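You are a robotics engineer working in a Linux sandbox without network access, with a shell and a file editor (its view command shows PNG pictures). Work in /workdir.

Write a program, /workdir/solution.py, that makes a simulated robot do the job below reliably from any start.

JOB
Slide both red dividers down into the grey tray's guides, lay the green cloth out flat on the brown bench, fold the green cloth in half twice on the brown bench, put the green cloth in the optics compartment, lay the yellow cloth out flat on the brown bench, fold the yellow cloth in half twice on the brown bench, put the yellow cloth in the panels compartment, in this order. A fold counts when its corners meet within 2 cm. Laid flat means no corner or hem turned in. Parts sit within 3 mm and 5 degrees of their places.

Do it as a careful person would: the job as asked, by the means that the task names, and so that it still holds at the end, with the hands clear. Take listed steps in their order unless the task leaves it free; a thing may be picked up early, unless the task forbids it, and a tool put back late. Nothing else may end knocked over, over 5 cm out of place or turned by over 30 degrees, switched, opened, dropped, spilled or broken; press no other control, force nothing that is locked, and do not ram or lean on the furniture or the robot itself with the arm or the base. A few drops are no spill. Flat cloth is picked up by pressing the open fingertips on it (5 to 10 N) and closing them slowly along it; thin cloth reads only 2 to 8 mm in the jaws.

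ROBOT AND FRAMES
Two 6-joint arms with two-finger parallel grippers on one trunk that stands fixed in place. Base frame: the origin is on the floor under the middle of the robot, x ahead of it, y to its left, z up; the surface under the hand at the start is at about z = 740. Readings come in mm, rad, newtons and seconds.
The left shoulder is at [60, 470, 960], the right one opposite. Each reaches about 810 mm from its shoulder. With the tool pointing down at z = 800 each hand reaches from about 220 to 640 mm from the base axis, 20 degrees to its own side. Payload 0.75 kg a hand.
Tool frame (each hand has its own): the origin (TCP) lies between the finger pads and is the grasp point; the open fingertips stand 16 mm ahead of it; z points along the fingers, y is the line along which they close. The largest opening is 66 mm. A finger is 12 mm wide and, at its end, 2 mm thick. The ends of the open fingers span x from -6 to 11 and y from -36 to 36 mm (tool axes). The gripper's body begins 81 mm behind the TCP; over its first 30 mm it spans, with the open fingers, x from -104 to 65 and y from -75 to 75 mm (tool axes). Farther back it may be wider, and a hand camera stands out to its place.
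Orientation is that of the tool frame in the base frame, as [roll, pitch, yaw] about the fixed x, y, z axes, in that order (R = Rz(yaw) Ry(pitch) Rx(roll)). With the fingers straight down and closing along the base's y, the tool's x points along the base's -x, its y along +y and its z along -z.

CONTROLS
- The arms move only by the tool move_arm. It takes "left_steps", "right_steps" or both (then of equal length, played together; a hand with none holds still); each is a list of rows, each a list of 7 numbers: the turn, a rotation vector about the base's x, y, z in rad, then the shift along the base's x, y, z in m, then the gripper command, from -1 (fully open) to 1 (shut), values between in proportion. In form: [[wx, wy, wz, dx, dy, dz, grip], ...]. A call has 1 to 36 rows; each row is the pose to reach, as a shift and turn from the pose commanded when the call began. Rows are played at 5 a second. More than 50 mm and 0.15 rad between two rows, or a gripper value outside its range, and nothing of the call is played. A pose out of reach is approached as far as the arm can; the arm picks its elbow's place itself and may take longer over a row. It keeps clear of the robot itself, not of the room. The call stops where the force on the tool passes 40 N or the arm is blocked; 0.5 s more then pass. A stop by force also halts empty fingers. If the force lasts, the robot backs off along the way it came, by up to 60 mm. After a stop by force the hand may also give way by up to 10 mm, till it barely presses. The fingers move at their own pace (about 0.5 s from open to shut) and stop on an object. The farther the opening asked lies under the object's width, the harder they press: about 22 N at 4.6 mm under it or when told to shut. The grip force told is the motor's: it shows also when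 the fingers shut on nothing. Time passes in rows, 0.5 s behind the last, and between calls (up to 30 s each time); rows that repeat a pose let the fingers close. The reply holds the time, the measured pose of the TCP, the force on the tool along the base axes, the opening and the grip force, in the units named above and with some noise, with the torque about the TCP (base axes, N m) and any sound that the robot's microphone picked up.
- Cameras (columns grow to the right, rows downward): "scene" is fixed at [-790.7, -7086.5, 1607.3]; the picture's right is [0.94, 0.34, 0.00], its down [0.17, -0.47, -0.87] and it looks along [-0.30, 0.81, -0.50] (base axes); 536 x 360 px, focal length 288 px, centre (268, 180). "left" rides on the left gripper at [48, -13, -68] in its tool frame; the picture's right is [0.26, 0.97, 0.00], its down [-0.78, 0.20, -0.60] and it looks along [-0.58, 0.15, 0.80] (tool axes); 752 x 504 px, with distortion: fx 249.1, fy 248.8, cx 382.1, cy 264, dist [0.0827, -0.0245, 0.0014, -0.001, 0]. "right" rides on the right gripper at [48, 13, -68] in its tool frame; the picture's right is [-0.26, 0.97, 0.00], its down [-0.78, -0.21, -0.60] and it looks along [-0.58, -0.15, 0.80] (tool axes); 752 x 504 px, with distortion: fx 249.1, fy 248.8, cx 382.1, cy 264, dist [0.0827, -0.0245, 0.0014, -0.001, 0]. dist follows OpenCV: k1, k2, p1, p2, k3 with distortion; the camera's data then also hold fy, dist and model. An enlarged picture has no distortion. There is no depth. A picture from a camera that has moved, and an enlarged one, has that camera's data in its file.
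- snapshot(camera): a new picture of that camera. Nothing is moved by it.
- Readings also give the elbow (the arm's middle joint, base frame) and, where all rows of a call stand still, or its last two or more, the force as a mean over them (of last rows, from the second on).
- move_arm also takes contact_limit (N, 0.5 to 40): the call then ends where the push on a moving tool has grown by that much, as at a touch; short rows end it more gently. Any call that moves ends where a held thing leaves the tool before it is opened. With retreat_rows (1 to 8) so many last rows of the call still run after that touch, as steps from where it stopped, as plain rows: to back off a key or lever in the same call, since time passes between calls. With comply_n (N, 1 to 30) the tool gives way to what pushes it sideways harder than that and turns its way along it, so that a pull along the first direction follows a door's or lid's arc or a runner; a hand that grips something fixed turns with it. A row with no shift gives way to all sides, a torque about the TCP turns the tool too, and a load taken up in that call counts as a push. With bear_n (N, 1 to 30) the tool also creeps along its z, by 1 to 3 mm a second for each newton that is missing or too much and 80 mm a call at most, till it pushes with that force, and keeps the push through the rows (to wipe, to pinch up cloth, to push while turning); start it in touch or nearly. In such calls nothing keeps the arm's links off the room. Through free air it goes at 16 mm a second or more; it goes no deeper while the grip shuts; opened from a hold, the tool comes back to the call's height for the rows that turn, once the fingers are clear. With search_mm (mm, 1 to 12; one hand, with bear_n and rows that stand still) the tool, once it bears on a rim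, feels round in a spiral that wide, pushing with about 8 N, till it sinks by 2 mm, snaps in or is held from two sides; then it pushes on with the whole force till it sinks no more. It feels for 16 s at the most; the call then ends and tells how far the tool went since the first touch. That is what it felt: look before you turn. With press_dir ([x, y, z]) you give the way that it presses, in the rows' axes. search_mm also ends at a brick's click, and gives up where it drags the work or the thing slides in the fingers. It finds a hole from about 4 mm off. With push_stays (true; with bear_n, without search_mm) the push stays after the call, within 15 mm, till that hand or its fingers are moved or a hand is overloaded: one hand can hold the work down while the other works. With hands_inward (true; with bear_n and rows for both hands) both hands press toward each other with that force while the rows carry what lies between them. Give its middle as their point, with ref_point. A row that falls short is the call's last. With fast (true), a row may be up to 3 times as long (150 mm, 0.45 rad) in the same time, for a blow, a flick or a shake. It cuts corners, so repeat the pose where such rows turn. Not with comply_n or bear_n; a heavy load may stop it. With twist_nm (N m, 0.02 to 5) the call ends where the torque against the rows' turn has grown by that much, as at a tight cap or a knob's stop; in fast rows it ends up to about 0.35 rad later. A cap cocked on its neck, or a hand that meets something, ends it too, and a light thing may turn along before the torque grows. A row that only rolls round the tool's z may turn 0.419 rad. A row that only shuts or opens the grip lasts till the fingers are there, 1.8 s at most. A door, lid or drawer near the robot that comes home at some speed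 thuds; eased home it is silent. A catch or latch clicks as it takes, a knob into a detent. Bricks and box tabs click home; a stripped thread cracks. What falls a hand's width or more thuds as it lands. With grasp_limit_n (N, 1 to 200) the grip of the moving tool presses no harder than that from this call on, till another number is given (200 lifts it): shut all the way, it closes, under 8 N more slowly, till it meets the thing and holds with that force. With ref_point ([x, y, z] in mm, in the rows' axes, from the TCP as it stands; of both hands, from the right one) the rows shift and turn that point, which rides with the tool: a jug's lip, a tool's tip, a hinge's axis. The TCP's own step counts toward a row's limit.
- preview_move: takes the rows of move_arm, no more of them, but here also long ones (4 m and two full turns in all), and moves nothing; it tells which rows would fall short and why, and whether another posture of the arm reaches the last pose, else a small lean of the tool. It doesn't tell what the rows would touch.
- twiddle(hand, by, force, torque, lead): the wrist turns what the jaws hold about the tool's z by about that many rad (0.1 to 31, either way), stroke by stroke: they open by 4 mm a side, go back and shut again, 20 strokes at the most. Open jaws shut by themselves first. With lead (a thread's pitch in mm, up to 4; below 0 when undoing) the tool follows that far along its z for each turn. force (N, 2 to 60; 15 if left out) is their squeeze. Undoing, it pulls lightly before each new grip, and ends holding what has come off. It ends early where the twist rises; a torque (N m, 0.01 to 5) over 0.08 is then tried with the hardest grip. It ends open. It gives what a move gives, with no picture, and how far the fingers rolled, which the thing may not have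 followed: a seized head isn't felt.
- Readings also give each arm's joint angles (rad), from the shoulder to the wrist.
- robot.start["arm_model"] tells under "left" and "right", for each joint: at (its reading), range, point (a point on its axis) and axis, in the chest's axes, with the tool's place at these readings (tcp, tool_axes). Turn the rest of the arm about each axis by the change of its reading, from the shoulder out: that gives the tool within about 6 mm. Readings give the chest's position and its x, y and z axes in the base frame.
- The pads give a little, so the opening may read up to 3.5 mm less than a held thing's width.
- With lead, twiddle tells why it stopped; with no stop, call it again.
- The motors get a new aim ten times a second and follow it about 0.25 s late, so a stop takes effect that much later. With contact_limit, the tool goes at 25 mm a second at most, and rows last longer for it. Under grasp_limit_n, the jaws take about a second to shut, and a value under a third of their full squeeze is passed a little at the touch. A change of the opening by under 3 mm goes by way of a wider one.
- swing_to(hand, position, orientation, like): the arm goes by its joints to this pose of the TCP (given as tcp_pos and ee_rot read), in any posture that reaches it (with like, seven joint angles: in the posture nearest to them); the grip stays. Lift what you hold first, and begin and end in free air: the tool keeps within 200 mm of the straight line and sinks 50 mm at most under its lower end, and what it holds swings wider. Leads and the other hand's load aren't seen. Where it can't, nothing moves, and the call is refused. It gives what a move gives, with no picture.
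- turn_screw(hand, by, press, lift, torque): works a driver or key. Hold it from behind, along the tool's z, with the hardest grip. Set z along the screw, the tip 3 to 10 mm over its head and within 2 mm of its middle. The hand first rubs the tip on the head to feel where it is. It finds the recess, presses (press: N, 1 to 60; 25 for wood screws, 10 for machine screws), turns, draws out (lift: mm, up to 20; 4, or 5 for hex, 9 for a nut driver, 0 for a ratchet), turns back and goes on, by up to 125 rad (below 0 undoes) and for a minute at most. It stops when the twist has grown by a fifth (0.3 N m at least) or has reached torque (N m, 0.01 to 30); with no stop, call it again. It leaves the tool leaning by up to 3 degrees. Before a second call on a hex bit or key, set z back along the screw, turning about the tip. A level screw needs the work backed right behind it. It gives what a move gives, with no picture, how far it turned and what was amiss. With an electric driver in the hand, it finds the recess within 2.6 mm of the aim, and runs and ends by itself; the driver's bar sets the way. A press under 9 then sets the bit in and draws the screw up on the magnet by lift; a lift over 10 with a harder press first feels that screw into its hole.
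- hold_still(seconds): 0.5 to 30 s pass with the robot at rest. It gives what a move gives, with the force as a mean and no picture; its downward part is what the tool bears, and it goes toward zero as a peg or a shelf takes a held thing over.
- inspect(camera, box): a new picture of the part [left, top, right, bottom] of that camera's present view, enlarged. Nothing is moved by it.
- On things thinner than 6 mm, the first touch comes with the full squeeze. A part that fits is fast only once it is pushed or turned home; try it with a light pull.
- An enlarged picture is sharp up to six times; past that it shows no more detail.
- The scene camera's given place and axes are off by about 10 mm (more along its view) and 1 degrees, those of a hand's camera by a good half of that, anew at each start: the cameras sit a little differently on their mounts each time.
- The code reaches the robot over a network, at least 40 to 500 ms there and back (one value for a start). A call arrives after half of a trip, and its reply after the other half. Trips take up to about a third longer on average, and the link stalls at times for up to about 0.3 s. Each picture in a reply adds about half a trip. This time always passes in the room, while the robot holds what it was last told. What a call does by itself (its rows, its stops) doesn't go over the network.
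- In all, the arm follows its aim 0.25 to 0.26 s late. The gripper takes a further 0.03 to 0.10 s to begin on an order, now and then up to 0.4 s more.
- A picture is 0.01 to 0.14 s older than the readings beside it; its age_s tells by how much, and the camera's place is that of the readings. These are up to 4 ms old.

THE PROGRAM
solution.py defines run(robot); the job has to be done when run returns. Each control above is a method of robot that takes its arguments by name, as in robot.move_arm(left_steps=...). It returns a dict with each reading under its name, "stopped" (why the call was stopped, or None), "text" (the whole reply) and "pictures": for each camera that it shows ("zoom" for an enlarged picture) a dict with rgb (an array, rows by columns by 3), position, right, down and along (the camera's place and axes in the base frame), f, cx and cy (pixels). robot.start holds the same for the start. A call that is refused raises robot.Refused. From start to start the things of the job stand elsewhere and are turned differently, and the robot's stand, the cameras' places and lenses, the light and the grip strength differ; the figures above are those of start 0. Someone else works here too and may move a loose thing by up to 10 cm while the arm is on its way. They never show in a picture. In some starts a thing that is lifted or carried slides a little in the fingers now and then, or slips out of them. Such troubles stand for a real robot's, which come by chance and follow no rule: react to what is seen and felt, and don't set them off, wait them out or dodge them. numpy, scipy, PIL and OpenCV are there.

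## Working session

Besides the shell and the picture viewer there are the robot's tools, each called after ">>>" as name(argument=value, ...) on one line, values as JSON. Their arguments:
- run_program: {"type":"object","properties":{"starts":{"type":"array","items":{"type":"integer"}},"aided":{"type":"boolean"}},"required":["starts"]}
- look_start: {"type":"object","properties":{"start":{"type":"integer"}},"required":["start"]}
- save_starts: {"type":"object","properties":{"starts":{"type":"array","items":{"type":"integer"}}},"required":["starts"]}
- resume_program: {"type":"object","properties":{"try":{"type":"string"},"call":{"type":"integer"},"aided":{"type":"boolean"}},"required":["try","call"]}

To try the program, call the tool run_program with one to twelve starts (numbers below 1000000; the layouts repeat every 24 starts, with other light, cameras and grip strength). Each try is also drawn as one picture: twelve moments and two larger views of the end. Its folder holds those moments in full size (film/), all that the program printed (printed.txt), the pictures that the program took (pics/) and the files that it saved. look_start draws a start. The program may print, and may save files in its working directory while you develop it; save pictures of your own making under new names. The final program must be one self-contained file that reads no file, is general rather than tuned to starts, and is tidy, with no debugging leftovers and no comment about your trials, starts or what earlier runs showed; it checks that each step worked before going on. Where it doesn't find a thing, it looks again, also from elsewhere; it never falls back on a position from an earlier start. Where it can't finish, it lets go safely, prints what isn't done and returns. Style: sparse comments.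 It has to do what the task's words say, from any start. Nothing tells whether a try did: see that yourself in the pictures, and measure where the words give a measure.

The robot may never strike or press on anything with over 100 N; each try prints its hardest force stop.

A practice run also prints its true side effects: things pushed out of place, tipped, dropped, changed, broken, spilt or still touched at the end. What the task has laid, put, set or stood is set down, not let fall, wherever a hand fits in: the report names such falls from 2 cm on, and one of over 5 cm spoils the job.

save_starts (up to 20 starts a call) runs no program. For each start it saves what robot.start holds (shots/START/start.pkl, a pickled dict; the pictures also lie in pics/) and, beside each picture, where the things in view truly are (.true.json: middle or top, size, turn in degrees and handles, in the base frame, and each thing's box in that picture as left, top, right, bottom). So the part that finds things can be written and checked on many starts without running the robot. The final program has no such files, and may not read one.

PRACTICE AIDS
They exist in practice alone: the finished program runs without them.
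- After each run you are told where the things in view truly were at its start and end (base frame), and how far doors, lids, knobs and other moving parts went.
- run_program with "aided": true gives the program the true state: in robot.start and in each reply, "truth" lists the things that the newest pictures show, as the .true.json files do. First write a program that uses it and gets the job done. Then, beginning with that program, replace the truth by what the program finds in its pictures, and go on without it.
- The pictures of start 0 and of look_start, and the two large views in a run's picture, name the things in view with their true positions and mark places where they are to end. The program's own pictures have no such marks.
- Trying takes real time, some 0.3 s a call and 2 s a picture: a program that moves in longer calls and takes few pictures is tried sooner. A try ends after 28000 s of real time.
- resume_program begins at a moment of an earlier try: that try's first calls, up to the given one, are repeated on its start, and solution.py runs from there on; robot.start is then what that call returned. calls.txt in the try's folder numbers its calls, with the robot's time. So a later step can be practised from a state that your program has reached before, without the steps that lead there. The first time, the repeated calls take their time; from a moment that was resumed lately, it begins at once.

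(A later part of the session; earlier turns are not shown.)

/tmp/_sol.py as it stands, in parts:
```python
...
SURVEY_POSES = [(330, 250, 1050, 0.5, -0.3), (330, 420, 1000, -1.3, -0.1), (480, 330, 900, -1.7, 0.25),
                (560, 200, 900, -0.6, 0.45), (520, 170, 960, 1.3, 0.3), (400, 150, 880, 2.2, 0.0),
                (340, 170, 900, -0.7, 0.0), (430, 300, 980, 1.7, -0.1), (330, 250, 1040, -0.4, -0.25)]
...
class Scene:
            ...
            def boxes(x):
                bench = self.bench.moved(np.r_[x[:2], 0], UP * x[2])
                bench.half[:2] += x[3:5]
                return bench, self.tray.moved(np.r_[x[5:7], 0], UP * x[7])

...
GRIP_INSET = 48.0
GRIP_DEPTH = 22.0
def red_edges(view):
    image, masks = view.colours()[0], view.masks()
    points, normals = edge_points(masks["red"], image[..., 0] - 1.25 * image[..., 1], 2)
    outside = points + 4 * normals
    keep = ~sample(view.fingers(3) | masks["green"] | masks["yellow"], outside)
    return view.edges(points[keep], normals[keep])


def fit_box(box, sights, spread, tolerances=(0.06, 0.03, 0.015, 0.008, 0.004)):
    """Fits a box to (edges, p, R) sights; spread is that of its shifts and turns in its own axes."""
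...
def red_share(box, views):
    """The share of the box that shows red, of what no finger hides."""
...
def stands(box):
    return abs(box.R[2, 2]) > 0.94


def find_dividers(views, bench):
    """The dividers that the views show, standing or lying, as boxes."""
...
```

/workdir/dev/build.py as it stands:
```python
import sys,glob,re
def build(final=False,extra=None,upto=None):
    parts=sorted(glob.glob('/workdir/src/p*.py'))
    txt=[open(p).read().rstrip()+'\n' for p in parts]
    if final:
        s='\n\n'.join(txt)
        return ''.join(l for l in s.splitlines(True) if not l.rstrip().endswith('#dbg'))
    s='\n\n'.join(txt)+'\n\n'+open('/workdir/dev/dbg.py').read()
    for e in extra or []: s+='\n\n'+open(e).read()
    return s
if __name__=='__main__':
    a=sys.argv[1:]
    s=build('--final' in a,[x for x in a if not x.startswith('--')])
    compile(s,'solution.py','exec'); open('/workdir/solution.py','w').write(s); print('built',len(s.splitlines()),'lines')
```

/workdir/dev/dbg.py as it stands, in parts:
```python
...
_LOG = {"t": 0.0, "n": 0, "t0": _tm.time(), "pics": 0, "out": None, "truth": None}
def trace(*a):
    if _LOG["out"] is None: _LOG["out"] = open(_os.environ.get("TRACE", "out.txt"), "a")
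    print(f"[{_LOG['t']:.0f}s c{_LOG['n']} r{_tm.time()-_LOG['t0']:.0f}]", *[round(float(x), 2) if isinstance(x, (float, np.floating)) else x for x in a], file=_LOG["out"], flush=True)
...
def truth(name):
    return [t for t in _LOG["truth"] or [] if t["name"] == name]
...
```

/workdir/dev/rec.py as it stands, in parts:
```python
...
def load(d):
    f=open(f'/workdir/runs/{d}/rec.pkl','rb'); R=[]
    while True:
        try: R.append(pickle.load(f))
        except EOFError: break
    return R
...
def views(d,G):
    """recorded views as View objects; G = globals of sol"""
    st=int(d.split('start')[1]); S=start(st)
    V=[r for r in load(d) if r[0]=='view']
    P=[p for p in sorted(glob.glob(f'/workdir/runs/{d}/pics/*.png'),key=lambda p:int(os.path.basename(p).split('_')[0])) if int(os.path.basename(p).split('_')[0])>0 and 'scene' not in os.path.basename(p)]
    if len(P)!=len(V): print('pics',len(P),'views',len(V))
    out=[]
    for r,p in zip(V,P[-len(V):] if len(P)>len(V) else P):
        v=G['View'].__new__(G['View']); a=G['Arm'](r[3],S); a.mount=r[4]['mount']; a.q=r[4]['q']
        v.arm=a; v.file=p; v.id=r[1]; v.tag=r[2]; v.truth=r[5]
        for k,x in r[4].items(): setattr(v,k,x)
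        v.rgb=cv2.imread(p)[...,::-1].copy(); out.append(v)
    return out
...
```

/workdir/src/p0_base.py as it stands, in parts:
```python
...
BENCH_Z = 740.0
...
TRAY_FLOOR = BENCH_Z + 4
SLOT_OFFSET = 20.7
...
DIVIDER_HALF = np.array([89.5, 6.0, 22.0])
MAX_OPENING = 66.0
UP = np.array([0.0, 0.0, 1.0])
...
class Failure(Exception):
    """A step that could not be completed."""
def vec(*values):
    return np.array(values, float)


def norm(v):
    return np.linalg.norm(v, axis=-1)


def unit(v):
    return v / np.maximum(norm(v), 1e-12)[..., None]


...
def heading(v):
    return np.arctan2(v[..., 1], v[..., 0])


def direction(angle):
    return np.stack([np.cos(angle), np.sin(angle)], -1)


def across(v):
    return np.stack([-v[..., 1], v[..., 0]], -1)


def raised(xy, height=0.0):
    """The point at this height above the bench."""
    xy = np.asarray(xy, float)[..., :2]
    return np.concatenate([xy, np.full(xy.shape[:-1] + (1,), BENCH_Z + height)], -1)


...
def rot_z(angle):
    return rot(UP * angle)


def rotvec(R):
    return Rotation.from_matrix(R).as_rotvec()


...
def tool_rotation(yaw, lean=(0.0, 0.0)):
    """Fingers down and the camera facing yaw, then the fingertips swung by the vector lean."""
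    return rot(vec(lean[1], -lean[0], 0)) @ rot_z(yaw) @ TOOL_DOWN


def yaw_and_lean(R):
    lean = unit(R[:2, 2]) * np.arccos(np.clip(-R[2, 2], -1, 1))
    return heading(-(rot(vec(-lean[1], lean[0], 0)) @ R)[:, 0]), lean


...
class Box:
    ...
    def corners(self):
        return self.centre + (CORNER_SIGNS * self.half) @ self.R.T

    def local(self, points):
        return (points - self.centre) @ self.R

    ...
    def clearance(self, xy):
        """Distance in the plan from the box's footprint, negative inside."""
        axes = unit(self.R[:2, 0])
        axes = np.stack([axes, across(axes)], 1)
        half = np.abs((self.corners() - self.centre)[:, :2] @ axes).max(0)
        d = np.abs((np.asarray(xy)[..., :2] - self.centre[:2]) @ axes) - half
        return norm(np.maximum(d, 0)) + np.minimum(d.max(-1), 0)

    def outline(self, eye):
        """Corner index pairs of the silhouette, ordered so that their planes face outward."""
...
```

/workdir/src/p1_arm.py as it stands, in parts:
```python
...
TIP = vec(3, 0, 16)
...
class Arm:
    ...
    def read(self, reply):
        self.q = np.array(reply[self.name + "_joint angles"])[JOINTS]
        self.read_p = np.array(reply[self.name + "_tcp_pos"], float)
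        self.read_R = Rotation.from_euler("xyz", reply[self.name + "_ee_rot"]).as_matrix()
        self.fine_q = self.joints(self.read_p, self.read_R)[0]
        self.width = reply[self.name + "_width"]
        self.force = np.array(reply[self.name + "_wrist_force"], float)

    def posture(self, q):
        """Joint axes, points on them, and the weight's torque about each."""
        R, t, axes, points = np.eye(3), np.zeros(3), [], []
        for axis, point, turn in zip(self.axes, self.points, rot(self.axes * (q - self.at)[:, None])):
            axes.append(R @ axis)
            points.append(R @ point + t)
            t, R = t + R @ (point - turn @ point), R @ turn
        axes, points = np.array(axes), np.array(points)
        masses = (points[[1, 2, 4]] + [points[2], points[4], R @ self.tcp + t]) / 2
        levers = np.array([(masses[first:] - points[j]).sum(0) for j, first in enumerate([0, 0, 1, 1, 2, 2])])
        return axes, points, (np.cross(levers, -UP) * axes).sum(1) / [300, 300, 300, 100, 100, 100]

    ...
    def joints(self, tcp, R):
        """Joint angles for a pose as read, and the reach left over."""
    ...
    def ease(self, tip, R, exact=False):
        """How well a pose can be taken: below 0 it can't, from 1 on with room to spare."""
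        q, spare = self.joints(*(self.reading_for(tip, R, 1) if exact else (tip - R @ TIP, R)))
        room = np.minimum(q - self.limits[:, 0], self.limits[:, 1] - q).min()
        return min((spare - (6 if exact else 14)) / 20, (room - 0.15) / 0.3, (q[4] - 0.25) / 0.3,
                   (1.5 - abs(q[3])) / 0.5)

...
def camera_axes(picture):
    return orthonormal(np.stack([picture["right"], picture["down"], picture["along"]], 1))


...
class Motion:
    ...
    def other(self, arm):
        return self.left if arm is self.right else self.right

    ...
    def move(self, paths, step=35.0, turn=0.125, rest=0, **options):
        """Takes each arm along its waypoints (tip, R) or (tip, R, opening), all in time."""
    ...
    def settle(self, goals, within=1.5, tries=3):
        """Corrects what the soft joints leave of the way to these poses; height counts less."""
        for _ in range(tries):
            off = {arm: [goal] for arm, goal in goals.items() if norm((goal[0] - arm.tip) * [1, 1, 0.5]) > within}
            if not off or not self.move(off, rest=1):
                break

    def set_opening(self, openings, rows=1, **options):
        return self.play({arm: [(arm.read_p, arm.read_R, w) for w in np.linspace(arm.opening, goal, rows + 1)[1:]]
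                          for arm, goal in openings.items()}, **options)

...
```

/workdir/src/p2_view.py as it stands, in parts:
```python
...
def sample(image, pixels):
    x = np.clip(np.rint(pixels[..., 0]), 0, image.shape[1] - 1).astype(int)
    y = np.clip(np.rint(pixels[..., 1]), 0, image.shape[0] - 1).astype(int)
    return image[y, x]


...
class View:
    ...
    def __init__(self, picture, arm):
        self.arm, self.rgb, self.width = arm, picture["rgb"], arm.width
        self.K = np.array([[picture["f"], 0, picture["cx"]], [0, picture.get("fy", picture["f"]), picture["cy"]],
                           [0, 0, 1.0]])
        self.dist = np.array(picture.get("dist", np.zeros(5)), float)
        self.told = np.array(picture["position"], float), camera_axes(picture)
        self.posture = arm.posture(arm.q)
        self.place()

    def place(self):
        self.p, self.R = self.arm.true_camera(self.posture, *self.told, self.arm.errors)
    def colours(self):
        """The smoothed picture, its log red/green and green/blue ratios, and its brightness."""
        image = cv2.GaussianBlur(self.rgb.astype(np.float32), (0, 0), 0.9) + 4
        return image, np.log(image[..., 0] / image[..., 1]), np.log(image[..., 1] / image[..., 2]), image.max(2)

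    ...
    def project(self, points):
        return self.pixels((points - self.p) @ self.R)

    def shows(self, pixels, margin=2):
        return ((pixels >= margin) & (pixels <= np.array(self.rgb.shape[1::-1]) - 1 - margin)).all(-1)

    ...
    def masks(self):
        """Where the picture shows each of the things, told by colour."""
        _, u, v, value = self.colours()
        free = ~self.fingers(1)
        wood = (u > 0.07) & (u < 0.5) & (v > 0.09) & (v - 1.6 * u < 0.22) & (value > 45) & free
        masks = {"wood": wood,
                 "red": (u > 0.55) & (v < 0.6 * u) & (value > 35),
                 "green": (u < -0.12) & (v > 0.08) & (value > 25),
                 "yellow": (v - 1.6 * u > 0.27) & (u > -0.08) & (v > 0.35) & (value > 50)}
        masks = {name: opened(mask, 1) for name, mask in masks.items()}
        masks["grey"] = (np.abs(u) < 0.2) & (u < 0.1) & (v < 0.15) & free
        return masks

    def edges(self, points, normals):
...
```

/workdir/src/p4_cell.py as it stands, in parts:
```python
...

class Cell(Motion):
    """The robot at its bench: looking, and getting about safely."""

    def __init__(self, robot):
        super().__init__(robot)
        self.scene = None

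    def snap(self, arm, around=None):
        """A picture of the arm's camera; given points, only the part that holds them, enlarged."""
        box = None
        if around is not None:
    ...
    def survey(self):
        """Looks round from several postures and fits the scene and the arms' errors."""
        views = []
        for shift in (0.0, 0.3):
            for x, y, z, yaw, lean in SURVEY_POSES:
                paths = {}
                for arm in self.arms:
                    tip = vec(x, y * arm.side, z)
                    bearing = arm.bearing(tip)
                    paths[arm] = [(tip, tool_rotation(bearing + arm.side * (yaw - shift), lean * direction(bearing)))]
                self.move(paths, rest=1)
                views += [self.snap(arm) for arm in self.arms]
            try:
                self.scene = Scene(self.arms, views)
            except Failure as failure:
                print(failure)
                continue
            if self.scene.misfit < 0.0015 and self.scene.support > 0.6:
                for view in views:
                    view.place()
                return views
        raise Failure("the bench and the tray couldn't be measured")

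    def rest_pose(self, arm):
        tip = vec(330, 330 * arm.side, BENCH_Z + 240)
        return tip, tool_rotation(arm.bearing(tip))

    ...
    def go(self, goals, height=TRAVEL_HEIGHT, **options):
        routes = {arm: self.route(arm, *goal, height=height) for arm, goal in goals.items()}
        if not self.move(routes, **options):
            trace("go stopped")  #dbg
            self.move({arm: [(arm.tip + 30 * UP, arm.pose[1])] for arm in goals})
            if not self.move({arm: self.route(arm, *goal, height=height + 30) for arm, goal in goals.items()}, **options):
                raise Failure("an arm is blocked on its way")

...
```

```bash
cd /workdir && cat > src/p6_insert.py <<'E'
CARRY_HEIGHT = 57.0
SEAT_NUDGES = [(0, 0), (-1.2, 0), (1.2, 0), (0, 1.8), (0, -1.8)]


def in_hand(box, pose):
    return Box((box.centre - pose[0]) @ pose[1], pose[1].T @ box.R, box.half)


def in_world(held, pose):
    return Box(pose[0] + pose[1] @ held.centre, pose[1] @ held.R, held.half)


def hand_for(held, box):
    """The hand's pose that puts the held thing where this box is."""
    R = box.R @ held.R.T
    return box.centre - R @ held.centre, R


def upright(xy, yaw, foot=0.0):
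    return Box(raised(xy, foot + DIVIDER_HALF[2]), rot_z(yaw), DIVIDER_HALF)


def gap_to(box, other):
    """How far the ends of a divider are from those of another, at the most."""
    ends = [b.centre + np.outer([1, -1], b.R[:, 0]) * DIVIDER_HALF[0] for b in (box, other)]
    return min(norm(ends[0] - ends[1]).max(), norm(ends[0] - ends[1][::-1]).max())


class DividerWork:
    def __init__(self, cell, views):
        self.cell, self.views = cell, views
        self.dividers = find_dividers(views, cell.scene.bench)
        self.held = None

    def slots(self):
        tray = self.cell.scene.tray
        return [upright(tray.centre + side * SLOT_OFFSET * tray.R[:, 0], heading(tray.R[:, 1]), TRAY_FLOOR - BENCH_Z)
                for side in (1, -1)]

    def run(self):
        for _ in range(12):
            slots = self.slots()
            free = [slot for slot in slots if all(gap_to(box, slot) > 3.5 for box in self.dividers)]
            loose = [box for box in self.dividers if all(gap_to(box, slot) > 3.5 for slot in slots)]
            if not free:
                return
            try:
                if not loose:
                    raise Failure("a divider isn't in sight")
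                self.advance(loose, free)
            except Failure as failure:
                trace("FAIL", failure)  #dbg
                self.cell.let_go()
                self.views = self.cell.look_round()
                self.dividers = find_dividers(self.views, self.cell.scene.bench)
        raise Failure("the dividers aren't both in their guides")

    def advance(self, loose, free):
        """Puts one divider in, or brings it to where the right hand can take it."""
        cell = self.cell
        for arm in (cell.right, cell.left):
            grips = [(grip, box) for box in loose if stands(box) for grip in [self.grip(arm, box)] if grip]
            if grips:
                break
        else:
            raise Failure("no divider can be taken")
        box = min(grips, key=lambda option: option[0][0])[1]
        self.pick(arm, box)
        if arm is cell.right:
            self.insert(arm, min(free, key=lambda slot: -slot.centre[0]))
        else:
            self.relocate(arm)

    def grip(self, arm, box):
        """Cost, tip and orientation of the plainest way to take a standing divider, or None."""
        axis, options = unit(box.R[:2, 0]), []
        others = [other for other in self.dividers if norm(other.centre - box.centre) > 8]
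        if self.cell.scene.tray.clearance(box.centre) > -20:
            others.append(self.cell.scene.tray)
        for way in (axis, -axis):
            for inset in (GRIP_INSET, 32, 68, 88, 18):
                tip = box.centre - np.r_[way, 0] * (DIVIDER_HALF[0] - inset) + UP * (DIVIDER_HALF[2] - GRIP_DEPTH)
                fingers = tip[:2] + np.outer([-18, 18], across(way))
                room = min([other.clearance(fingers).min() for other in others] + [30])
                cost = abs(inset - GRIP_INSET) / 80 + max(0, 20 - room) / 8 + 2 * self.cell.cloth_near(self.views, fingers)
                options += [(cost + abs(along) + 3 * abs(aside), tip, heading(way), along * way + aside * across(way))
                            for along in np.arange(-3, 4) * 0.15 for aside in np.arange(-3, 4) * 0.1
                            if abs(aside) < 0.25 or arm is self.cell.left]
        for cost, tip, yaw, lean in sorted(options, key=lambda option: option[0]):
            R = tool_rotation(yaw, lean)
            if arm.ease(tip + 70 * UP, R) > 0 and arm.ease(tip + 70 * UP, R, exact=True) > 0.3:
                return cost, tip, R
        return None

    def refit(self, box, views, spread, tolerances=(0.12, 0.06, 0.03, 0.015, 0.008, 0.004)):
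        found, support = fit_box(box, [(red_edges(view), view.p, view.R) for view in views], spread, tolerances)
        share = red_share(found, views)
        trace("refit", box.local(found.centre), np.degrees(rotvec(box.R.T @ found.R)), support, share)  #dbg
        trace_box(views[-1], box, found)  #dbg
        return found if support > 30 and share > 0.8 else None

    def pick(self, arm, box):
        cell = self.cell
        self.dividers.remove(box)
        for _ in range(3):
            grip = self.grip(arm, box)
            if grip is None:
                raise Failure("the divider is out of reach")
            _, tip, R = grip
            cell.go({arm: (tip + 50 * UP, R, 44), cell.other(arm): cell.rest_pose(cell.other(arm))}, rest=1)
            seen = self.refit(box, [cell.snap(arm)], [10, 10, 1.5, 0.01, 0.01, 0.1])
            if seen is None:
                raise Failure("the divider isn't where it was")
            box, moved = seen, gap_to(box, seen)
            if moved < 8:
                break
        tip = box.centre + box.R[:, 0] * box.local(tip)[0] + UP * (DIVIDER_HALF[2] - GRIP_DEPTH)
        if not cell.move({arm: [(tip + 30 * UP, R, 34), (tip, R)]}, step=12, rest=1):
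            raise Failure("the fingers met something over the divider")
        cell.settle({arm: (tip, R)}, within=2, tries=1)
        cell.set_opening({arm: 0}, rows=3)
        trace("grasp", arm.name, arm.width, arm.tip - tip, yaw_and_lean(R)[1], box.local(tip))  #dbg
        if not 7 < arm.width < 16:
            raise Failure("the fingers missed the divider")
        held = in_hand(box, arm.pose)
        side = vec(0, np.sign(held.R[1, 1]), 0)
        along = unit(held.R[:, 0] * [1, 0, 1])
        self.held = Box(held.centre * [1, 0, 1], np.stack([along, side, np.cross(along, side)], 1), DIVIDER_HALF)
        foot = box.centre[2] - DIVIDER_HALF[2] - BENCH_Z
        self.carry(arm, [box.moved(UP * 8), upright(box.centre, heading(box.R[:, 0]), max(foot + 15, CARRY_HEIGHT))], step=15)
        self.check_hold(arm)

    def carry(self, arm, boxes, **options):
        done = self.cell.move({arm: [hand_for(self.held, box) for box in boxes]}, rest=1, **options)
        if arm.width < 7:
            raise Failure("the divider slipped out")
        return done

    def check_hold(self, arm):
        """Measures how the divider sits in the fingers; tells how far its ends have moved there."""
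        view = self.cell.snap(arm)
        before = in_world(self.held, arm.pose)
        seen = self.refit(before, [view], [8, 0.7, 6, 0.06, 0.12, 0.008]) if arm.width > 7 else None
        if seen is None:
            raise Failure("the divider isn't in the fingers")
        self.held = in_hand(seen, arm.pose)
        trace("held", self.held.centre, "world", seen.centre, np.degrees(rotvec(seen.R)), [(t["centre"], t["yaw"], t["tilt"]) for t in truth("divider")])  #dbg
        return gap_to(before, seen)

    def turned_for(self, arm, place):
        """The place, or the same turned end for end, whichever the hand takes better."""
        def merit(box):
            pose = hand_for(self.held, box.moved(UP * CARRY_HEIGHT))
            swing = arm.joints(pose[0] - pose[1] @ TIP, pose[1])[0][5] - arm.q[5]
            return 6 * min(arm.ease(*pose), 0.6) - abs(swing) / 2

        return max((place, place.moved(0, UP * np.pi)), key=merit)

    def insert(self, arm, slot):
        cell = self.cell
        slot = self.turned_for(arm, slot)
        for along, aside in SEAT_NUDGES:
            aim = slot.moved(slot.R @ vec(along, aside, 0))
            self.carry(arm, [aim.moved(UP * (CARRY_HEIGHT - 4))], step=28)
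            self.check_hold(arm)
            self.carry(arm, [aim.moved(UP * 37)], step=8)
            cell.settle({arm: hand_for(self.held, aim.moved(UP * 34))}, within=0.9, tries=4)
            trace("over", aim.local(in_world(self.held, arm.pose).centre))  #dbg
            if all(self.lower(arm, aim.moved(UP * height)) for height in (19, 0)):
                break
            self.carry(arm, [in_world(self.held, arm.pose).moved(UP * 25)], step=10)
        else:
            raise Failure("the divider doesn't go into its guides")
        self.carry(arm, [aim.moved(-2 * UP)])
        self.release(arm, slot)

    def lower(self, arm, place):
        """Lowers the divider; false where it catches, which shifts it in the fingers or holds the hand up."""
        free = self.carry(arm, [place], step=4)
        shifted = self.check_hold(arm)
        trace("lowered", place.local(in_world(self.held, arm.pose).centre), shifted, arm.force)  #dbg
        return free and shifted < 4 and in_world(self.held, arm.pose).centre[2] - place.centre[2] < 5

    def release(self, arm, place):
        cell = self.cell
        cell.set_opening({arm: 28}, rows=2)
        cell.move({arm: [(arm.tip + 35 * UP, arm.pose[1]), (arm.tip + 60 * UP, arm.pose[1], MAX_OPENING)]}, step=18, rest=1)
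        self.held = None
        seen = self.refit(place, [cell.snap(arm)], [3, 3, 4, 0.03, 0.05, 0.03])
        if seen is None:
            raise Failure("the divider didn't stay where it was put")
        self.dividers.append(seen)
        trace("released", gap_to(seen, place), [(t["centre"], t["yaw"], t["tilt"]) for t in truth("divider")])  #dbg

    def relocate(self, arm):
        """Stands the held divider on a free place that both hands reach."""
        cell, options = self.cell, []
        for x in range(300, 561, 20):
            for y in range(-120, 121, 20):
                for yaw in np.arange(-3, 3) * np.pi / 3 + np.pi / 2:
                    place = upright(vec(x, y), yaw)
                    points = place.centre[:2] + np.outer(np.linspace(-90, 90, 7), direction(yaw))
                    room = min([other.clearance(points).min() for other in self.dividers + [cell.scene.tray]]
                               + [-cell.scene.bench.clearance(points).max(), 45])
                    far = norm(points[2:5] - cell.right.shoulder[:2]).min()
                    options.append((max(far, 560) - 6 * room + 20 * abs(np.cos(yaw)), place, points))
        for _, place, points in sorted(options, key=lambda option: option[0]):
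            if arm.ease(*hand_for(self.held, place.moved(UP * CARRY_HEIGHT))) > 0.3 and not cell.cloth_near(self.views, points):
                break
        else:
            raise Failure("there is no place for the divider")
        self.carry(arm, [place.moved(UP * CARRY_HEIGHT)], step=28)
        self.check_hold(arm)
        self.carry(arm, [place.moved(UP * 10)], step=15)
        self.carry(arm, [place.moved(-UP * 1.5)], step=4)
        self.release(arm, place)
E
cat >> src/p4_cell.py <<'E'

    def let_go(self):
        """Opens both hands where they are and draws them up and back."""
        for arm in self.arms:
            if arm.opening < 25:
                self.set_opening({arm: 28}, rows=2)
        self.go({arm: (*self.rest_pose(arm), MAX_OPENING) for arm in self.arms})

    def look_round(self):
        """Pictures of the whole working part of the bench."""
        views = []
        for x, y, z, yaw, lean in (SURVEY_POSES[i] for i in (0, 4, 7, 8)):
            self.go({arm: survey_pose(arm, x, y, z, yaw, lean) + (MAX_OPENING,) for arm in self.arms}, rest=1)
            views += [self.snap(arm) for arm in self.arms]
        return views

    def cloth_near(self, views, points, radius=14):
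        """Whether most views that show the surroundings of one of these points show cloth there."""
        ring = points[:, None, :2] + radius * direction(np.arange(8) * np.pi / 4)
        cloth = seen = 0
        for view in views:
            pixels, masks = view.project(raised(ring, 6)), view.masks()
            shown = [sample(mask, pixels) & view.shows(pixels) for mask in (masks["green"] | masks["yellow"], masks["wood"])]
            cloth, seen = cloth + shown[0], seen + (shown[0] | shown[1])
        return bool((cloth > 0.75 * seen).any())
E
python3 - <<'E'
s=open('/workdir/src/p4_cell.py').read()
a=s.index("            for x, y, z, yaw, lean in SURVEY_POSES:"); b=s.index("                views += [self.snap(arm) for arm in self.arms]")
s=s[:a]+'''            for x, y, z, yaw, lean in SURVEY_POSES:
                self.move({arm: [survey_pose(arm, x, y, z, yaw - shift, lean)] for arm in self.arms}, rest=1)
'''+s[b:]
s=s.replace('''

class Cell(''','''

def survey_pose(arm, x, y, z, yaw, lean):
    tip = vec(x, y * arm.side, z)
    bearing = arm.bearing(tip)
    return tip, tool_rotation(bearing + arm.side * yaw, lean * direction(bearing))


class Cell(''',1)
open('/workdir/src/p4_cell.py','w').write(s)
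s=open('/workdir/src/p2_view.py').read()
s=s.replace('''        self.posture = arm.posture(arm.q)
        self.place()
''','''        self.posture = arm.posture(arm.q)
        self.known_masks = None
        self.place()
''')
s=s.replace('''        _, u, v, value = self.colours()
        free =''','''        if self.known_masks:
            return self.known_masks
        _, u, v, value = self.colours()
        free =''')
s=s.replace('''(v < 0.15) & free
        return masks''','''(v < 0.15) & free
        self.known_masks = masks
        return masks''')
open('/workdir/src/p2_view.py','w').write(s)
s=open('/workdir/dev/rec.py').read()
s=s.replace("v.arm=a;","v.known_masks=None; v.arm=a;")
open('/workdir/dev/rec.py','w').write(s)
E
cat >> dev/dbg.py <<'E'
def trace_box(view, *boxes):
    im = view.rgb[..., ::-1].copy()
    for box, col in zip(boxes[::-1], [(0, 255, 0), (255, 200, 0)]):
        c = box.corners()
        for i, j in box.outline(view.p):
            px = view.project(np.linspace(c[i], c[j], 20)); cv2.polylines(im, [np.rint(px * 16).astype(np.int32)], False, col, 1, cv2.LINE_AA, 4)
    cv2.imwrite(f"d_{_LOG['n']:04d}_box.jpg", im)
E
cat > dev/x3.py <<'E'
def run(robot):
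    c=Cell(robot); views=c.survey()
    DividerWork(c,[views[i] for i in (0,1,8,9,14,15,16,17)]).run()
    c.let_go(); c.snap(c.right)
    trace('END',c.scene.tray.centre,[(t["centre"], t["yaw"], t["tilt"]) for t in truth("divider")+truth('cloth tray')])
E
python3 dev/build.py dev/x3.py
```

```text
built 1174 lines
```

>>> run_program(starts=[0,1,16,14], aided=true)

```text
start 0: the program crashed; ended at 2 s after 2 calls; force stops 0; side effects: none; picture: runs/013_start0/film.png
truly, at the start (base frame, mm): divider middle [439.0, 32.0, 762.0], turned -54.0 degrees; divider middle [332.0, -16.0, 762.0], turned 86.0 degrees; green cloth middle [424.0, 390.0, 760.0], its own corners [[414.0, 370.0, 741.0], [377.0, 331.0, 744.0], [416.0, 279.0, 756.0], [491.0, 452.0, 741.0]], 30% lying open; brown bench top [635.0, 50.0, 740.0], turned -90.0 degrees; yellow cloth middle [626.0, 289.0, 758.0], its own corners [[574.0, 374.0, 743.0], [599.0, 297.0, 741.0], [616.0, 204.0, 741.0], [611.0, 346.0, 760.0]], 22% lying open; panels compartment top [639.0, -260.0, 744.0], turned -90.0 degrees; cloth tray middle [527.0, -260.0, 757.0], turned -90.0 degrees
truly, at the end (base frame, mm): divider middle [439.0, 32.0, 762.0], turned -54.0 degrees; divider middle [332.0, -16.0, 762.0], turned 86.0 degrees; green cloth middle [424.0, 390.0, 760.0], its own corners [[414.0, 370.0, 741.0], [377.0, 331.0, 744.0], [416.0, 279.0, 756.0], [491.0, 452.0, 741.0]], 30% lying open; brown bench top [635.0, 50.0, 740.0], turned -90.0 degrees; optics compartment top [415.0, -260.0, 744.0], turned -90.0 degrees; yellow cloth middle [626.0, 289.0, 758.0], its own corners [[574.0, 374.0, 743.0], [599.0, 297.0, 741.0], [616.0, 204.0, 741.0], [611.0, 346.0, 760.0]], 22% lying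 open; panels compartment top [639.0, -260.0, 744.0], turned -90.0 degrees; cloth tray middle [527.0, -260.0, 757.0], turned -90.0 degrees
Traceback (most recent call last):
  File "solution.py", line 1171, in run
    c=Cell(robot); views=c.survey()
                         ~~~~~~~~^^
  File "solution.py", line 745, in survey
    views += [self.snap(arm) for arm in self.arms]
              ~~~~~~~~~^^^^^
  File "solution.py", line 734, in snap
    arm.read(reply)
    ~~~~~~~~^^^^^^^
  File "solution.py", line 176, in read
    self.q = np.array(reply[self.name + "_joint angles"])[JOINTS]
                      ~~~~~^^^^^^^^^^^^^^^^^^^^^^^^^^^^^
KeyError: 'left_joint angles'

start 1: the program crashed; ended at 2 s after 2 calls; force stops 0; side effects: none; picture: runs/013_start1/film.png
truly, at the start (base frame, mm): divider middle [394.0, -157.0, 762.0], turned 166.0 degrees; divider middle [550.0, -75.0, 762.0], turned -170.0 degrees; green cloth middle [341.0, 162.0, 758.0], its own corners [[331.0, 151.0, 740.0], [301.0, 97.0, 749.0], [329.0, 117.0, 776.0], [384.0, 235.0, 741.0]], 27% lying open; brown bench top [585.0, -100.0, 740.0], turned -90.0 degrees; optics compartment top [365.0, -410.0, 744.0], turned -90.0 degrees; yellow cloth middle [532.0, 215.0, 762.0], its own corners [[502.0, 321.0, 741.0], [490.0, 219.0, 741.0], [473.0, 172.0, 741.0], [595.0, 140.0, 743.0]], 23% lying open; panels compartment top [589.0, -410.0, 744.0], turned -90.0 degrees
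truly, at the end (base frame, mm): divider middle [394.0, -157.0, 762.0], turned 166.0 degrees; divider middle [550.0, -75.0, 762.0], turned -170.0 degrees; green cloth middle [341.0, 162.0, 758.0], its own corners [[331.0, 151.0, 740.0], [301.0, 97.0, 749.0], [329.0, 117.0, 776.0], [384.0, 235.0, 741.0]], 27% lying open; brown bench top [585.0, -100.0, 740.0], turned -90.0 degrees; optics compartment top [365.0, -410.0, 744.0], turned -90.0 degrees; yellow cloth middle [532.0, 215.0, 762.0], its own corners [[502.0, 321.0, 741.0], [490.0, 219.0, 741.0], [473.0, 172.0, 741.0], [595.0, 140.0, 743.0]], 23% lying open; panels compartment top [589.0, -410.0, 744.0], turned -90.0 degrees; cloth tray middle [477.0, -410.0, 757.0], turned -90.0 degrees
Traceback (most recent call last):
  File "solution.py", line 1171, in run
    c=Cell(robot); views=c.survey()
                         ~~~~~~~~^^
  File "solution.py", line 745, in survey
    views += [self.snap(arm) for arm in self.arms]
              ~~~~~~~~~^^^^^
  File "solution.py", line 734, in snap
    arm.read(reply)
    ~~~~~~~~^^^^^^^
  File "solution.py", line 176, in read
    self.q = np.array(reply[self.name + "_joint angles"])[JOINTS]
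                      ~~~~~^^^^^^^^^^^^^^^^^^^^^^^^^^^^^
KeyError: 'left_joint angles'

start 16: the program crashed; ended at 3 s after 2 calls; force stops 0; side effects: none; picture: runs/013_start16/film.png
truly, at the start (base frame, mm): divider middle [413.0, -40.0, 762.0], turned 82.0 degrees; divider middle [647.0, 96.0, 762.0], turned 143.0 degrees; green cloth middle [377.0, 423.0, 758.0], its own corners [[397.0, 409.0, 741.0], [362.0, 348.0, 743.0], [385.0, 439.0, 793.0], [414.0, 539.0, 742.0]], 27% lying open; brown bench top [635.0, 50.0, 740.0], turned -90.0 degrees; optics compartment top [415.0, -260.0, 744.0], turned -90.0 degrees; yellow cloth middle [596.0, 260.0, 755.0], its own corners [[640.0, 383.0, 741.0], [594.0, 282.0, 741.0], [565.0, 177.0, 741.0], [554.0, 314.0, 758.0]], 32% lying open; panels compartment top [639.0, -260.0, 744.0], turned -90.0 degrees; cloth tray middle [527.0, -260.0, 757.0], turned -90.0 degrees
truly, at the end (base frame, mm): divider middle [413.0, -40.0, 762.0], turned 82.0 degrees; divider middle [647.0, 96.0, 762.0], turned 143.0 degrees; green cloth middle [377.0, 423.0, 758.0], its own corners [[397.0, 409.0, 741.0], [362.0, 348.0, 743.0], [385.0, 439.0, 793.0], [414.0, 539.0, 742.0]], 27% lying open; brown bench top [635.0, 50.0, 740.0], turned -90.0 degrees; optics compartment top [415.0, -260.0, 744.0], turned -90.0 degrees; yellow cloth middle [596.0, 260.0, 755.0], its own corners [[640.0, 383.0, 741.0], [594.0, 282.0, 741.0], [565.0, 177.0, 741.0], [554.0, 314.0, 758.0]], 32% lying open; panels compartment top [639.0, -260.0, 744.0], turned -90.0 degrees; cloth tray middle [527.0, -260.0, 757.0], turned -90.0 degrees
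Traceback (most recent call last):
  File "solution.py", line 1171, in run
    c=Cell(robot); views=c.survey()
                         ~~~~~~~~^^
  File "solution.py", line 745, in survey
    views += [self.snap(arm) for arm in self.arms]
              ~~~~~~~~~^^^^^
  File "solution.py", line 734, in snap
    arm.read(reply)
    ~~~~~~~~^^^^^^^
  File "solution.py", line 176, in read
    self.q = np.array(reply[self.name + "_joint angles"])[JOINTS]
                      ~~~~~^^^^^^^^^^^^^^^^^^^^^^^^^^^^^
KeyError: 'left_joint angles'

start 14: the program crashed; ended at 4 s after 2 calls; force stops 0; side effects: none; picture: runs/013_start14/film.png
truly, at the start (base frame, mm): divider middle [445.0, -54.0, 762.0], turned -76.0 degrees; divider middle [642.0, -131.0, 762.0], turned 73.0 degrees; green cloth middle [373.0, 224.0, 754.0], its own corners [[409.0, 198.0, 741.0], [348.0, 148.0, 742.0], [424.0, 120.0, 765.0], [417.0, 314.0, 741.0]], 34% lying open; brown bench top [635.0, -50.0, 740.0], turned -90.0 degrees; optics compartment top [415.0, -360.0, 744.0], turned -90.0 degrees; yellow cloth middle [626.0, 204.0, 760.0], its own corners [[596.0, 305.0, 741.0], [623.0, 204.0, 740.0], [641.0, 85.0, 741.0], [628.0, 229.0, 799.0]], 24% lying open
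truly, at the end (base frame, mm): divider middle [642.0, -131.0, 762.0], turned 73.0 degrees; green cloth middle [373.0, 224.0, 754.0], its own corners [[409.0, 198.0, 741.0], [348.0, 148.0, 742.0], [424.0, 120.0, 765.0], [417.0, 314.0, 741.0]], 34% lying open; brown bench top [635.0, -50.0, 740.0], turned -90.0 degrees; optics compartment top [415.0, -360.0, 744.0], turned -90.0 degrees; yellow cloth middle [626.0, 204.0, 760.0], its own corners [[596.0, 305.0, 741.0], [623.0, 204.0, 740.0], [641.0, 85.0, 741.0], [628.0, 229.0, 799.0]], 24% lying open; panels compartment top [639.0, -360.0, 744.0], turned -90.0 degrees; cloth tray middle [527.0, -360.0, 757.0], turned -90.0 degrees
Traceback (most recent call last):
  File "solution.py", line 1171, in run
    c=Cell(robot); views=c.survey()
                         ~~~~~~~~^^
  File "solution.py", line 745, in survey
    views += [self.snap(arm) for arm in self.arms]
              ~~~~~~~~~^^^^^
  File "solution.py", line 734, in snap
    arm.read(reply)
    ~~~~~~~~^^^^^^^
  File "solution.py", line 176, in read
    self.q = np.array(reply[self.name + "_joint angles"])[JOINTS]
                      ~~~~~^^^^^^^^^^^^^^^^^^^^^^^^^^^^^
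KeyError: 'left_joint angles'
```

```bash
cd /workdir && python3 - <<'E'
s=open('/workdir/src/p4_cell.py').read()
s=s.replace('''        arm.read(reply)
''','''        if not box:
            arm.follow(reply["pictures"][arm.name])
''')
open('/workdir/src/p4_cell.py','w').write(s)
s=open('/workdir/src/p1_arm.py').read()
s=s.replace('''    def posture(self''','''    def follow(self, picture):
        """Brings the pose up to date from the camera's place in a new picture."""
        self.read_R = camera_axes(picture) @ self.told_mount[1].T
        self.read_p = picture["position"] - self.read_R @ self.told_mount[0]
        self.fine_q = self.joints(self.read_p, self.read_R)[0]

    def posture(self''')
open('/workdir/src/p1_arm.py','w').write(s)
s=open('/workdir/dev/build.py').read()
s=s.replace("    return s\n","    if extra: s+='\\n\\n_run=run\\ndef run(robot):\\n    import traceback\\n    try: _run(robot)\\n    except Exception as e: trace(\"CRASH\",traceback.format_exc()); print(\"CRASH\",repr(e)[:100])\\n'\n    return s\n")
open('/workdir/dev/build.py','w').write(s)
E
python3 -c "
import json;d=json.load(open('/workdir/runs/008_start0/pics/035_right.json'));print(d)"; python3 dev/build.py dev/x3.py
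```

```text
{'position': [518.2, -271.6, 896.9], 'right': [-0.9812, 0.1846, 0.0555], 'down': [0.1768, 0.748, 0.6397], 'along': [0.0765, 0.6376, -0.7665], 'f': 249.1, 'cx': 382.1, 'cy': 264.0, 'fy': 248.8, 'dist': [0.0827, -0.0245, 0.0014, -0.001, 0], 'model': 'radial', 'age_s': 0.044}
built 1188 lines
```

>>> run_program(starts=[0,16], aided=true)

```text
start 0: the program ran to its end; ended at 639 s after 569 calls; force stops 0; side effects: cloth tray was pushed out of place; picture: runs/014_start0/film.png
truly, at the start (base frame, mm): divider middle [439.0, 32.0, 762.0], turned -54.0 degrees; divider middle [332.0, -16.0, 762.0], turned 86.0 degrees; green cloth middle [424.0, 390.0, 760.0], its own corners [[414.0, 370.0, 741.0], [377.0, 331.0, 744.0], [416.0, 279.0, 756.0], [491.0, 452.0, 741.0]], 30% lying open; brown bench top [635.0, 50.0, 740.0], turned -90.0 degrees; yellow cloth middle [626.0, 289.0, 758.0], its own corners [[574.0, 374.0, 743.0], [599.0, 297.0, 741.0], [616.0, 204.0, 741.0], [611.0, 346.0, 760.0]], 22% lying open; panels compartment top [639.0, -260.0, 744.0], turned -90.0 degrees; cloth tray middle [527.0, -260.0, 757.0], turned -90.0 degrees
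truly, at the end (base frame, mm): divider middle [549.0, -262.0, 762.0], turned -90.0 degrees; divider middle [560.0, -441.0, 766.0], turned 89.0 degrees; green cloth middle [424.0, 390.0, 760.0], its own corners [[414.0, 370.0, 741.0], [377.0, 331.0, 744.0], [416.0, 279.0, 756.0], [491.0, 452.0, 741.0]], 30% lying open; brown bench top [635.0, 50.0, 740.0], turned -90.0 degrees; optics compartment top [426.0, -443.0, 744.0], turned -91.0 degrees; yellow cloth middle [626.0, 289.0, 758.0], its own corners [[574.0, 374.0, 743.0], [599.0, 297.0, 741.0], [616.0, 204.0, 741.0], [611.0, 346.0, 760.0]], 22% lying open; panels compartment top [650.0, -449.0, 744.0], turned -91.0 degrees; cloth tray middle [538.0, -446.0, 757.0], turned -91.0 degrees
CRASH Failure("the dividers aren't both in their guides")

start 16: the program ran to its end; ended at 902 s after 619 calls; force stops 0; side effects: none; picture: runs/014_start16/film.png
truly, at the start (base frame, mm): divider middle [413.0, -40.0, 762.0], turned 82.0 degrees; divider middle [647.0, 96.0, 762.0], turned 143.0 degrees; green cloth middle [377.0, 423.0, 758.0], its own corners [[397.0, 409.0, 741.0], [362.0, 348.0, 743.0], [385.0, 439.0, 793.0], [414.0, 539.0, 742.0]], 27% lying open; brown bench top [635.0, 50.0, 740.0], turned -90.0 degrees; optics compartment top [415.0, -260.0, 744.0], turned -90.0 degrees; yellow cloth middle [596.0, 260.0, 755.0], its own corners [[640.0, 383.0, 741.0], [594.0, 282.0, 741.0], [565.0, 177.0, 741.0], [554.0, 314.0, 758.0]], 32% lying open; panels compartment top [639.0, -260.0, 744.0], turned -90.0 degrees; cloth tray middle [527.0, -260.0, 757.0], turned -90.0 degrees
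truly, at the end (base frame, mm): divider middle [531.0, -263.0, 766.0], turned 89.0 degrees; divider middle [546.0, -250.0, 782.0], turned 90.0 degrees; green cloth middle [377.0, 423.0, 758.0], its own corners [[397.0, 409.0, 741.0], [362.0, 348.0, 743.0], [385.0, 439.0, 793.0], [414.0, 539.0, 742.0]], 27% lying open; brown bench top [635.0, 50.0, 740.0], turned -90.0 degrees; optics compartment top [397.0, -261.0, 744.0], turned -91.0 degrees; yellow cloth middle [595.0, 259.0, 755.0], its own corners [[640.0, 383.0, 741.0], [594.0, 282.0, 741.0], [564.0, 168.0, 741.0], [554.0, 313.0, 756.0]], 33% lying open; panels compartment top [621.0, -264.0, 744.0], turned -91.0 degrees; cloth tray middle [509.0, -263.0, 757.0], turned -91.0 degrees
CRASH Failure("the dividers aren't both in their guides")
```

```bash
cd /workdir && cut -c1-260 runs/014_start0/out.txt | head -70
```

```text
[33s c27 r39] mount left (np.int64(201), array([ 4.89, -3.  ,  3.83,  0.01,  0.01,  0.  ]))
[33s c27 r39] mount right (np.int64(204), array([-4.02, -0.16, -2.44, -0.  ,  0.01,  0.  ]))
[33s c27 r41] scene [633.07  50.54 725.  ] [600.5  349.49  15.  ] -1.57 [ 526.15 -259.91  757.  ] 0.0 px 0.11 0.87
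[33s c27 r41] dividers [(array([331.19, -15.72, 764.14]), np.float64(86.1), np.float64(1.0)), (array([436.6 ,  32.64, 762.6 ]), np.float64(125.4), np.float64(1.0))] [504, 504, 207, 207]
[39s c29 r47] refit [-0.84  1.09 -2.87] [ 0.04  1.55 -0.09] 312 1.0
[42s c31 r51] grasp right 11.5 [-0.97 -0.3  -1.45] [0. 0.] [-40.74   0.    -0.  ]
[44s c33 r54] refit [ 0.05 -0.11  1.15] [-0.42 -0.07 -0.  ] 246 0.98
[44s c33 r54] held [-41.1   -0.11  -3.09] world [327.93 -16.09 814.5 ] [-0.28  0.33 85.93] [([439.0, 32.0, 762.0], -54.0, 0), ([331.0, -16.0, 814.0], 86.0, 1)]
[48s c35 r58] refit [-0.02 -0.03 -0.21] [ 0.15 -0.04 -0.01] 231 0.94
[48s c35 r58] held [-41.08  -0.14  -2.87] world [ 548.02 -261.76  823.02] [ 0.39 -0.45 89.88] [([439.0, 32.0, 762.0], -54.0, 0), ([549.0, -261.0, 823.0], 90.0, 0)]
[52s c39 r63] over [ 0.2   0.82 33.22]
[54s c41 r65] refit [ 0.01 -0.11  0.33] [ 0.03 -0.11 -0.22] 230 0.97
[54s c41 r65] held [-41.09  -0.25  -3.21] world [ 549.26 -259.26  794.85] [-0.17 -0.46 89.81] [([439.0, 32.0, 762.0], -54.0, 0), ([550.0, -259.0, 795.0], 90.0, 0)]
[54s c41 r66] lowered [ 0.62 -2.41  9.85] 0.68 [-5.4 -1.7 12.2]
[56s c44 r69] refit [-0.   -0.05 -0.26] [ 0.13 -0.17  0.04] 215 0.96
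[56s c44 r69] held [-41.09  -0.3   -2.95] world [ 546.9  -261.19  818.8 ] [ 0.28 -0.13 90.3 ] [([439.0, 32.0, 762.0], -54.0, 0), ([548.0, -261.0, 819.0], 90.0, 0)]
[62s c49 r74] over [ 1.29  1.25 32.34]
[63s c51 r77] refit [-0.   -0.02  0.15] [-0.06  0.1  -0.08] 224 0.94
[63s c51 r77] held [-41.08  -0.32  -3.11] world [ 548.84 -259.83  794.44] [-0.38 -0.54 90.07] [([439.0, 32.0, 762.0], -54.0, 0), ([550.0, -259.0, 795.0], 90.0, 0)]
[63s c51 r77] lowered [ 1.26 -1.99  9.44] 0.32 [-3.5  0.1  8.2]
[66s c54 r81] refit [ 0.01 -0.01  0.14] [-0.13  0.14 -0.05] 217 0.96
[66s c54 r81] held [-41.1   -0.33  -3.25] world [ 546.85 -259.35  818.45] [-0.29  0.15 90.29] [([439.0, 32.0, 762.0], -54.0, 0), ([548.0, -259.0, 819.0], 90.0, 0)]
[68s c56 r83] over [ 0.66  0.24 34.18]
[70s c58 r86] refit [0.07 0.13 3.03] [-0.26 -4.5   0.29] 240 0.97
[70s c58 r86] held [-41.12  -0.18  -6.28] world [ 546.85 -258.52  788.89] [ 3.51 -3.83 90.18] [([439.0, 32.0, 762.0], -54.0, 0), ([548.0, -258.0, 789.0], 90.0, 5)]
[70s c58 r86] lowered [ 0.17 -0.    3.89] 10.08 [-0.1 -0.2  1.5]
[72s c61 r89] refit [-0.09 -0.07 -0.25] [ 0.23 -0.36 -0.03] 222 0.99
[72s c61 r89] held [-41.05  -0.26  -6.03] world [ 546.29 -260.    819.83] [-0.04 -0.34 90.01] [([439.0, 32.0, 762.0], -54.0, 0), ([547.0, -260.0, 821.0], 90.0, 0)]
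[75s c63 r91] over [ 0.26 -0.24 34.2 ]
[77s c65 r94] refit [ 0.   -0.12  0.19] [-0.22 -0.3  -0.05] 238 0.99
[77s c65 r94] held [-41.03  -0.38  -6.22] world [ 546.13 -260.68  784.28] [-0.36 -0.33 89.94] [([439.0, 32.0, 762.0], -54.0, 0), ([547.0, -260.0, 785.0], 90.0, 0)]
[77s c65 r94] lowered [-0.79 -1.08 -0.72] 0.69 [ 0.7 -0.3  0.1]
[79s c67 r96] refit [ 0.06 -0.67  0.27] [-2.49  0.05 -0.03] 257 0.99
[79s c67 r96] held [-41.07  -1.05  -6.5 ] world [ 544.62 -259.88  766.3 ] [-1.82 -1.63 89.96] [([439.0, 32.0, 762.0], -54.0, 0), ([545.0, -259.0, 767.0], 90.0, 1)]
[79s c67 r96] lowered [0.01 0.43 0.3 ] 0.74 [-1.6 -2.3  2.7]
[83s c71 r100] refit [0.37 2.89 0.51] [-0.76  0.91 -0.18] 319 1.0
[83s c71 r100] released 3.74 [([439.0, 32.0, 762.0], -54.0, 0), ([545.0, -259.0, 766.0], 90.0, 0)]
[84s c73 r102] refit [-0.33 -0.56 -0.6 ] [-1.16 -0.71  0.03] 313 1.0
[88s c75 r104] grasp right 11.5 [-0.38  0.27  1.  ] [0. 0.] [-41.17   0.     0.  ]
[89s c77 r106] refit [-0.35 -0.35 -0.76] [ 0.08 -0.6  -0.21] 234 0.98
[89s c77 r106] held [-40.53  -0.35   2.1 ] world [ 542.67 -260.42  812.5 ] [ 0.6   0.42 89.59] [([439.0, 32.0, 762.0], -54.0, 0), ([544.0, -260.0, 813.0], 90.0, 1)]
[90s c79 r108] refit [-0.   -0.02  0.  ] [-0.03  0.   -0.01] 219 0.97
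[90s c79 r108] held [-40.52  -0.37   2.1 ] world [ 547.86 -258.77  821.65] [ 0.32 -0.13 90.03] [([439.0, 32.0, 762.0], -54.0, 0), ([549.0, -259.0, 822.0], 90.0, 0)]
[96s c84 r113] over [ 0.69  2.34 31.93]
[98s c86 r115] refit [-0.01  0.68  0.76] [-0.42  0.47  0.48] 262 0.97
[98s c86 r115] held [-40.52   0.31   1.34] world [ 547.16 -259.4   795.66] [-0.99 -0.39 90.55] [([439.0, 32.0, 762.0], -54.0, 0), ([549.0, -259.0, 795.0], 90.0, 0)]
[98s c86 r115] lowered [ 0.48 -0.31 10.66] 1.49 [-4.2 -1.   9.8]
[100s c89 r118] refit [-0.    0.02 -0.33] [ 0.18 -0.21  0.1 ] 253 0.96
[100s c89 r118] held [-40.51   0.33   1.67] world [ 546.29 -259.87  817.81] [ 0.11  0.19 90.26] [([439.0, 32.0, 762.0], -54.0, 0), ([548.0, -260.0, 818.0], 90.0, 1)]
[106s c94 r123] over [-0.66 -1.87 33.84]
[107s c96 r125] refit [-0.03 -0.12 -0.05] [ 0.01  0.22 -0.21] 266 0.96
[107s c96 r125] held [-40.48   0.21   1.72] world [ 550.21 -259.74  795.44] [-0.52 -0.67 90.02] [([439.0, 32.0, 762.0], -54.0, 0), ([551.0, -259.0, 796.0], 90.0, 0)]
[107s c96 r125] lowered [ 1.35 -3.36 10.44] 0.6 [-1.3 -1.8 14.8]
[110s c99 r129] refit [ 0.02 -0.54 -0.12] [ 0.02 -0.3  -0.37] 223 0.98
[110s c99 r129] held [-40.5   -0.33   1.84] world [ 548.08 -258.36  818.29] [ 0.13 -0.13 89.7 ] [([439.0, 32.0, 762.0], -54.0, 0), ([549.0, -258.0, 818.0], 90.0, 0)]
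[115s c104 r134] over [ 0.55 -0.08 33.11]
[116s c106 r137] refit [ 0.11 -0.15  1.02] [ 0.02 -0.68 -0.38] 251 0.99
[116s c106 r137] held [-40.62  -0.47   0.82] world [ 546.05 -258.    794.73] [ 0.83 -0.31 89.62] [([439.0, 32.0, 762.0], -54.0, 0), ([547.0, -257.0, 795.0], 90.0, 1)]
[116s c106 r137] lowered [0.69 0.8  9.73] 2.2 [-6.3 -2.  12.3]
[119s c109 r140] refit [-0.01 -0.08 -0.36] [ 0.21 -0.25  0.04] 221 0.98
[119s c109 r140] held [-40.61  -0.56   1.18] world [ 545.47 -259.8   818.53] [ 0.34 -0.1  90.13] [([439.0, 32.0, 762.0], -54.0, 0), ([547.0, -259.0, 819.0], 90.0, 0)]
[125s c114 r145] over [ 0.81 -1.27 34.3 ]
[126s c116 r147] refit [0.01 0.06 0.19] [-0.07  0.03  0.04] 230 0.99
[126s c116 r147] held [-40.62  -0.5    0.99] world [ 546.48 -259.06  794.9 ] [-0.37 -0.73 90.02] [([439.0, 32.0, 762.0], -54.0, 0), ([548.0, -259.0, 795.0], 90.0, 0)]
[126s c116 r147] lowered [ 0.82 -1.43  9.9 ] 0.23 [-1.  -1.6  7.2]
[129s c119 r150] refit [ 0.   -0.02 -0.04] [-0.04 -0.01  0.  ] 221 0.98
[129s c119 r150] held [-40.62  -0.52   1.03] world [ 547.54 -258.87  818.39] [-0.11 -0.18 90.24] [([439.0, 32.0, 762.0], -54.0, 0), ([548.0, -259.0, 819.0], 90.0, 0)]
[134s c124 r154] over [ 0.68 -1.44 33.74]
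[136s c126 r156] refit [-0.02  0.1   0.13] [-0.07  0.46 -0.  ] 238 0.98
[136s c126 r156] held [-40.59  -0.43   0.9 ] world [ 550.72 -258.15  795.8 ] [-0.6  -0.58 90.22] [([439.0, 32.0, 762.0], -54.0, 0), ([552.0, -258.0, 796.0], 90.0, 0)]
```

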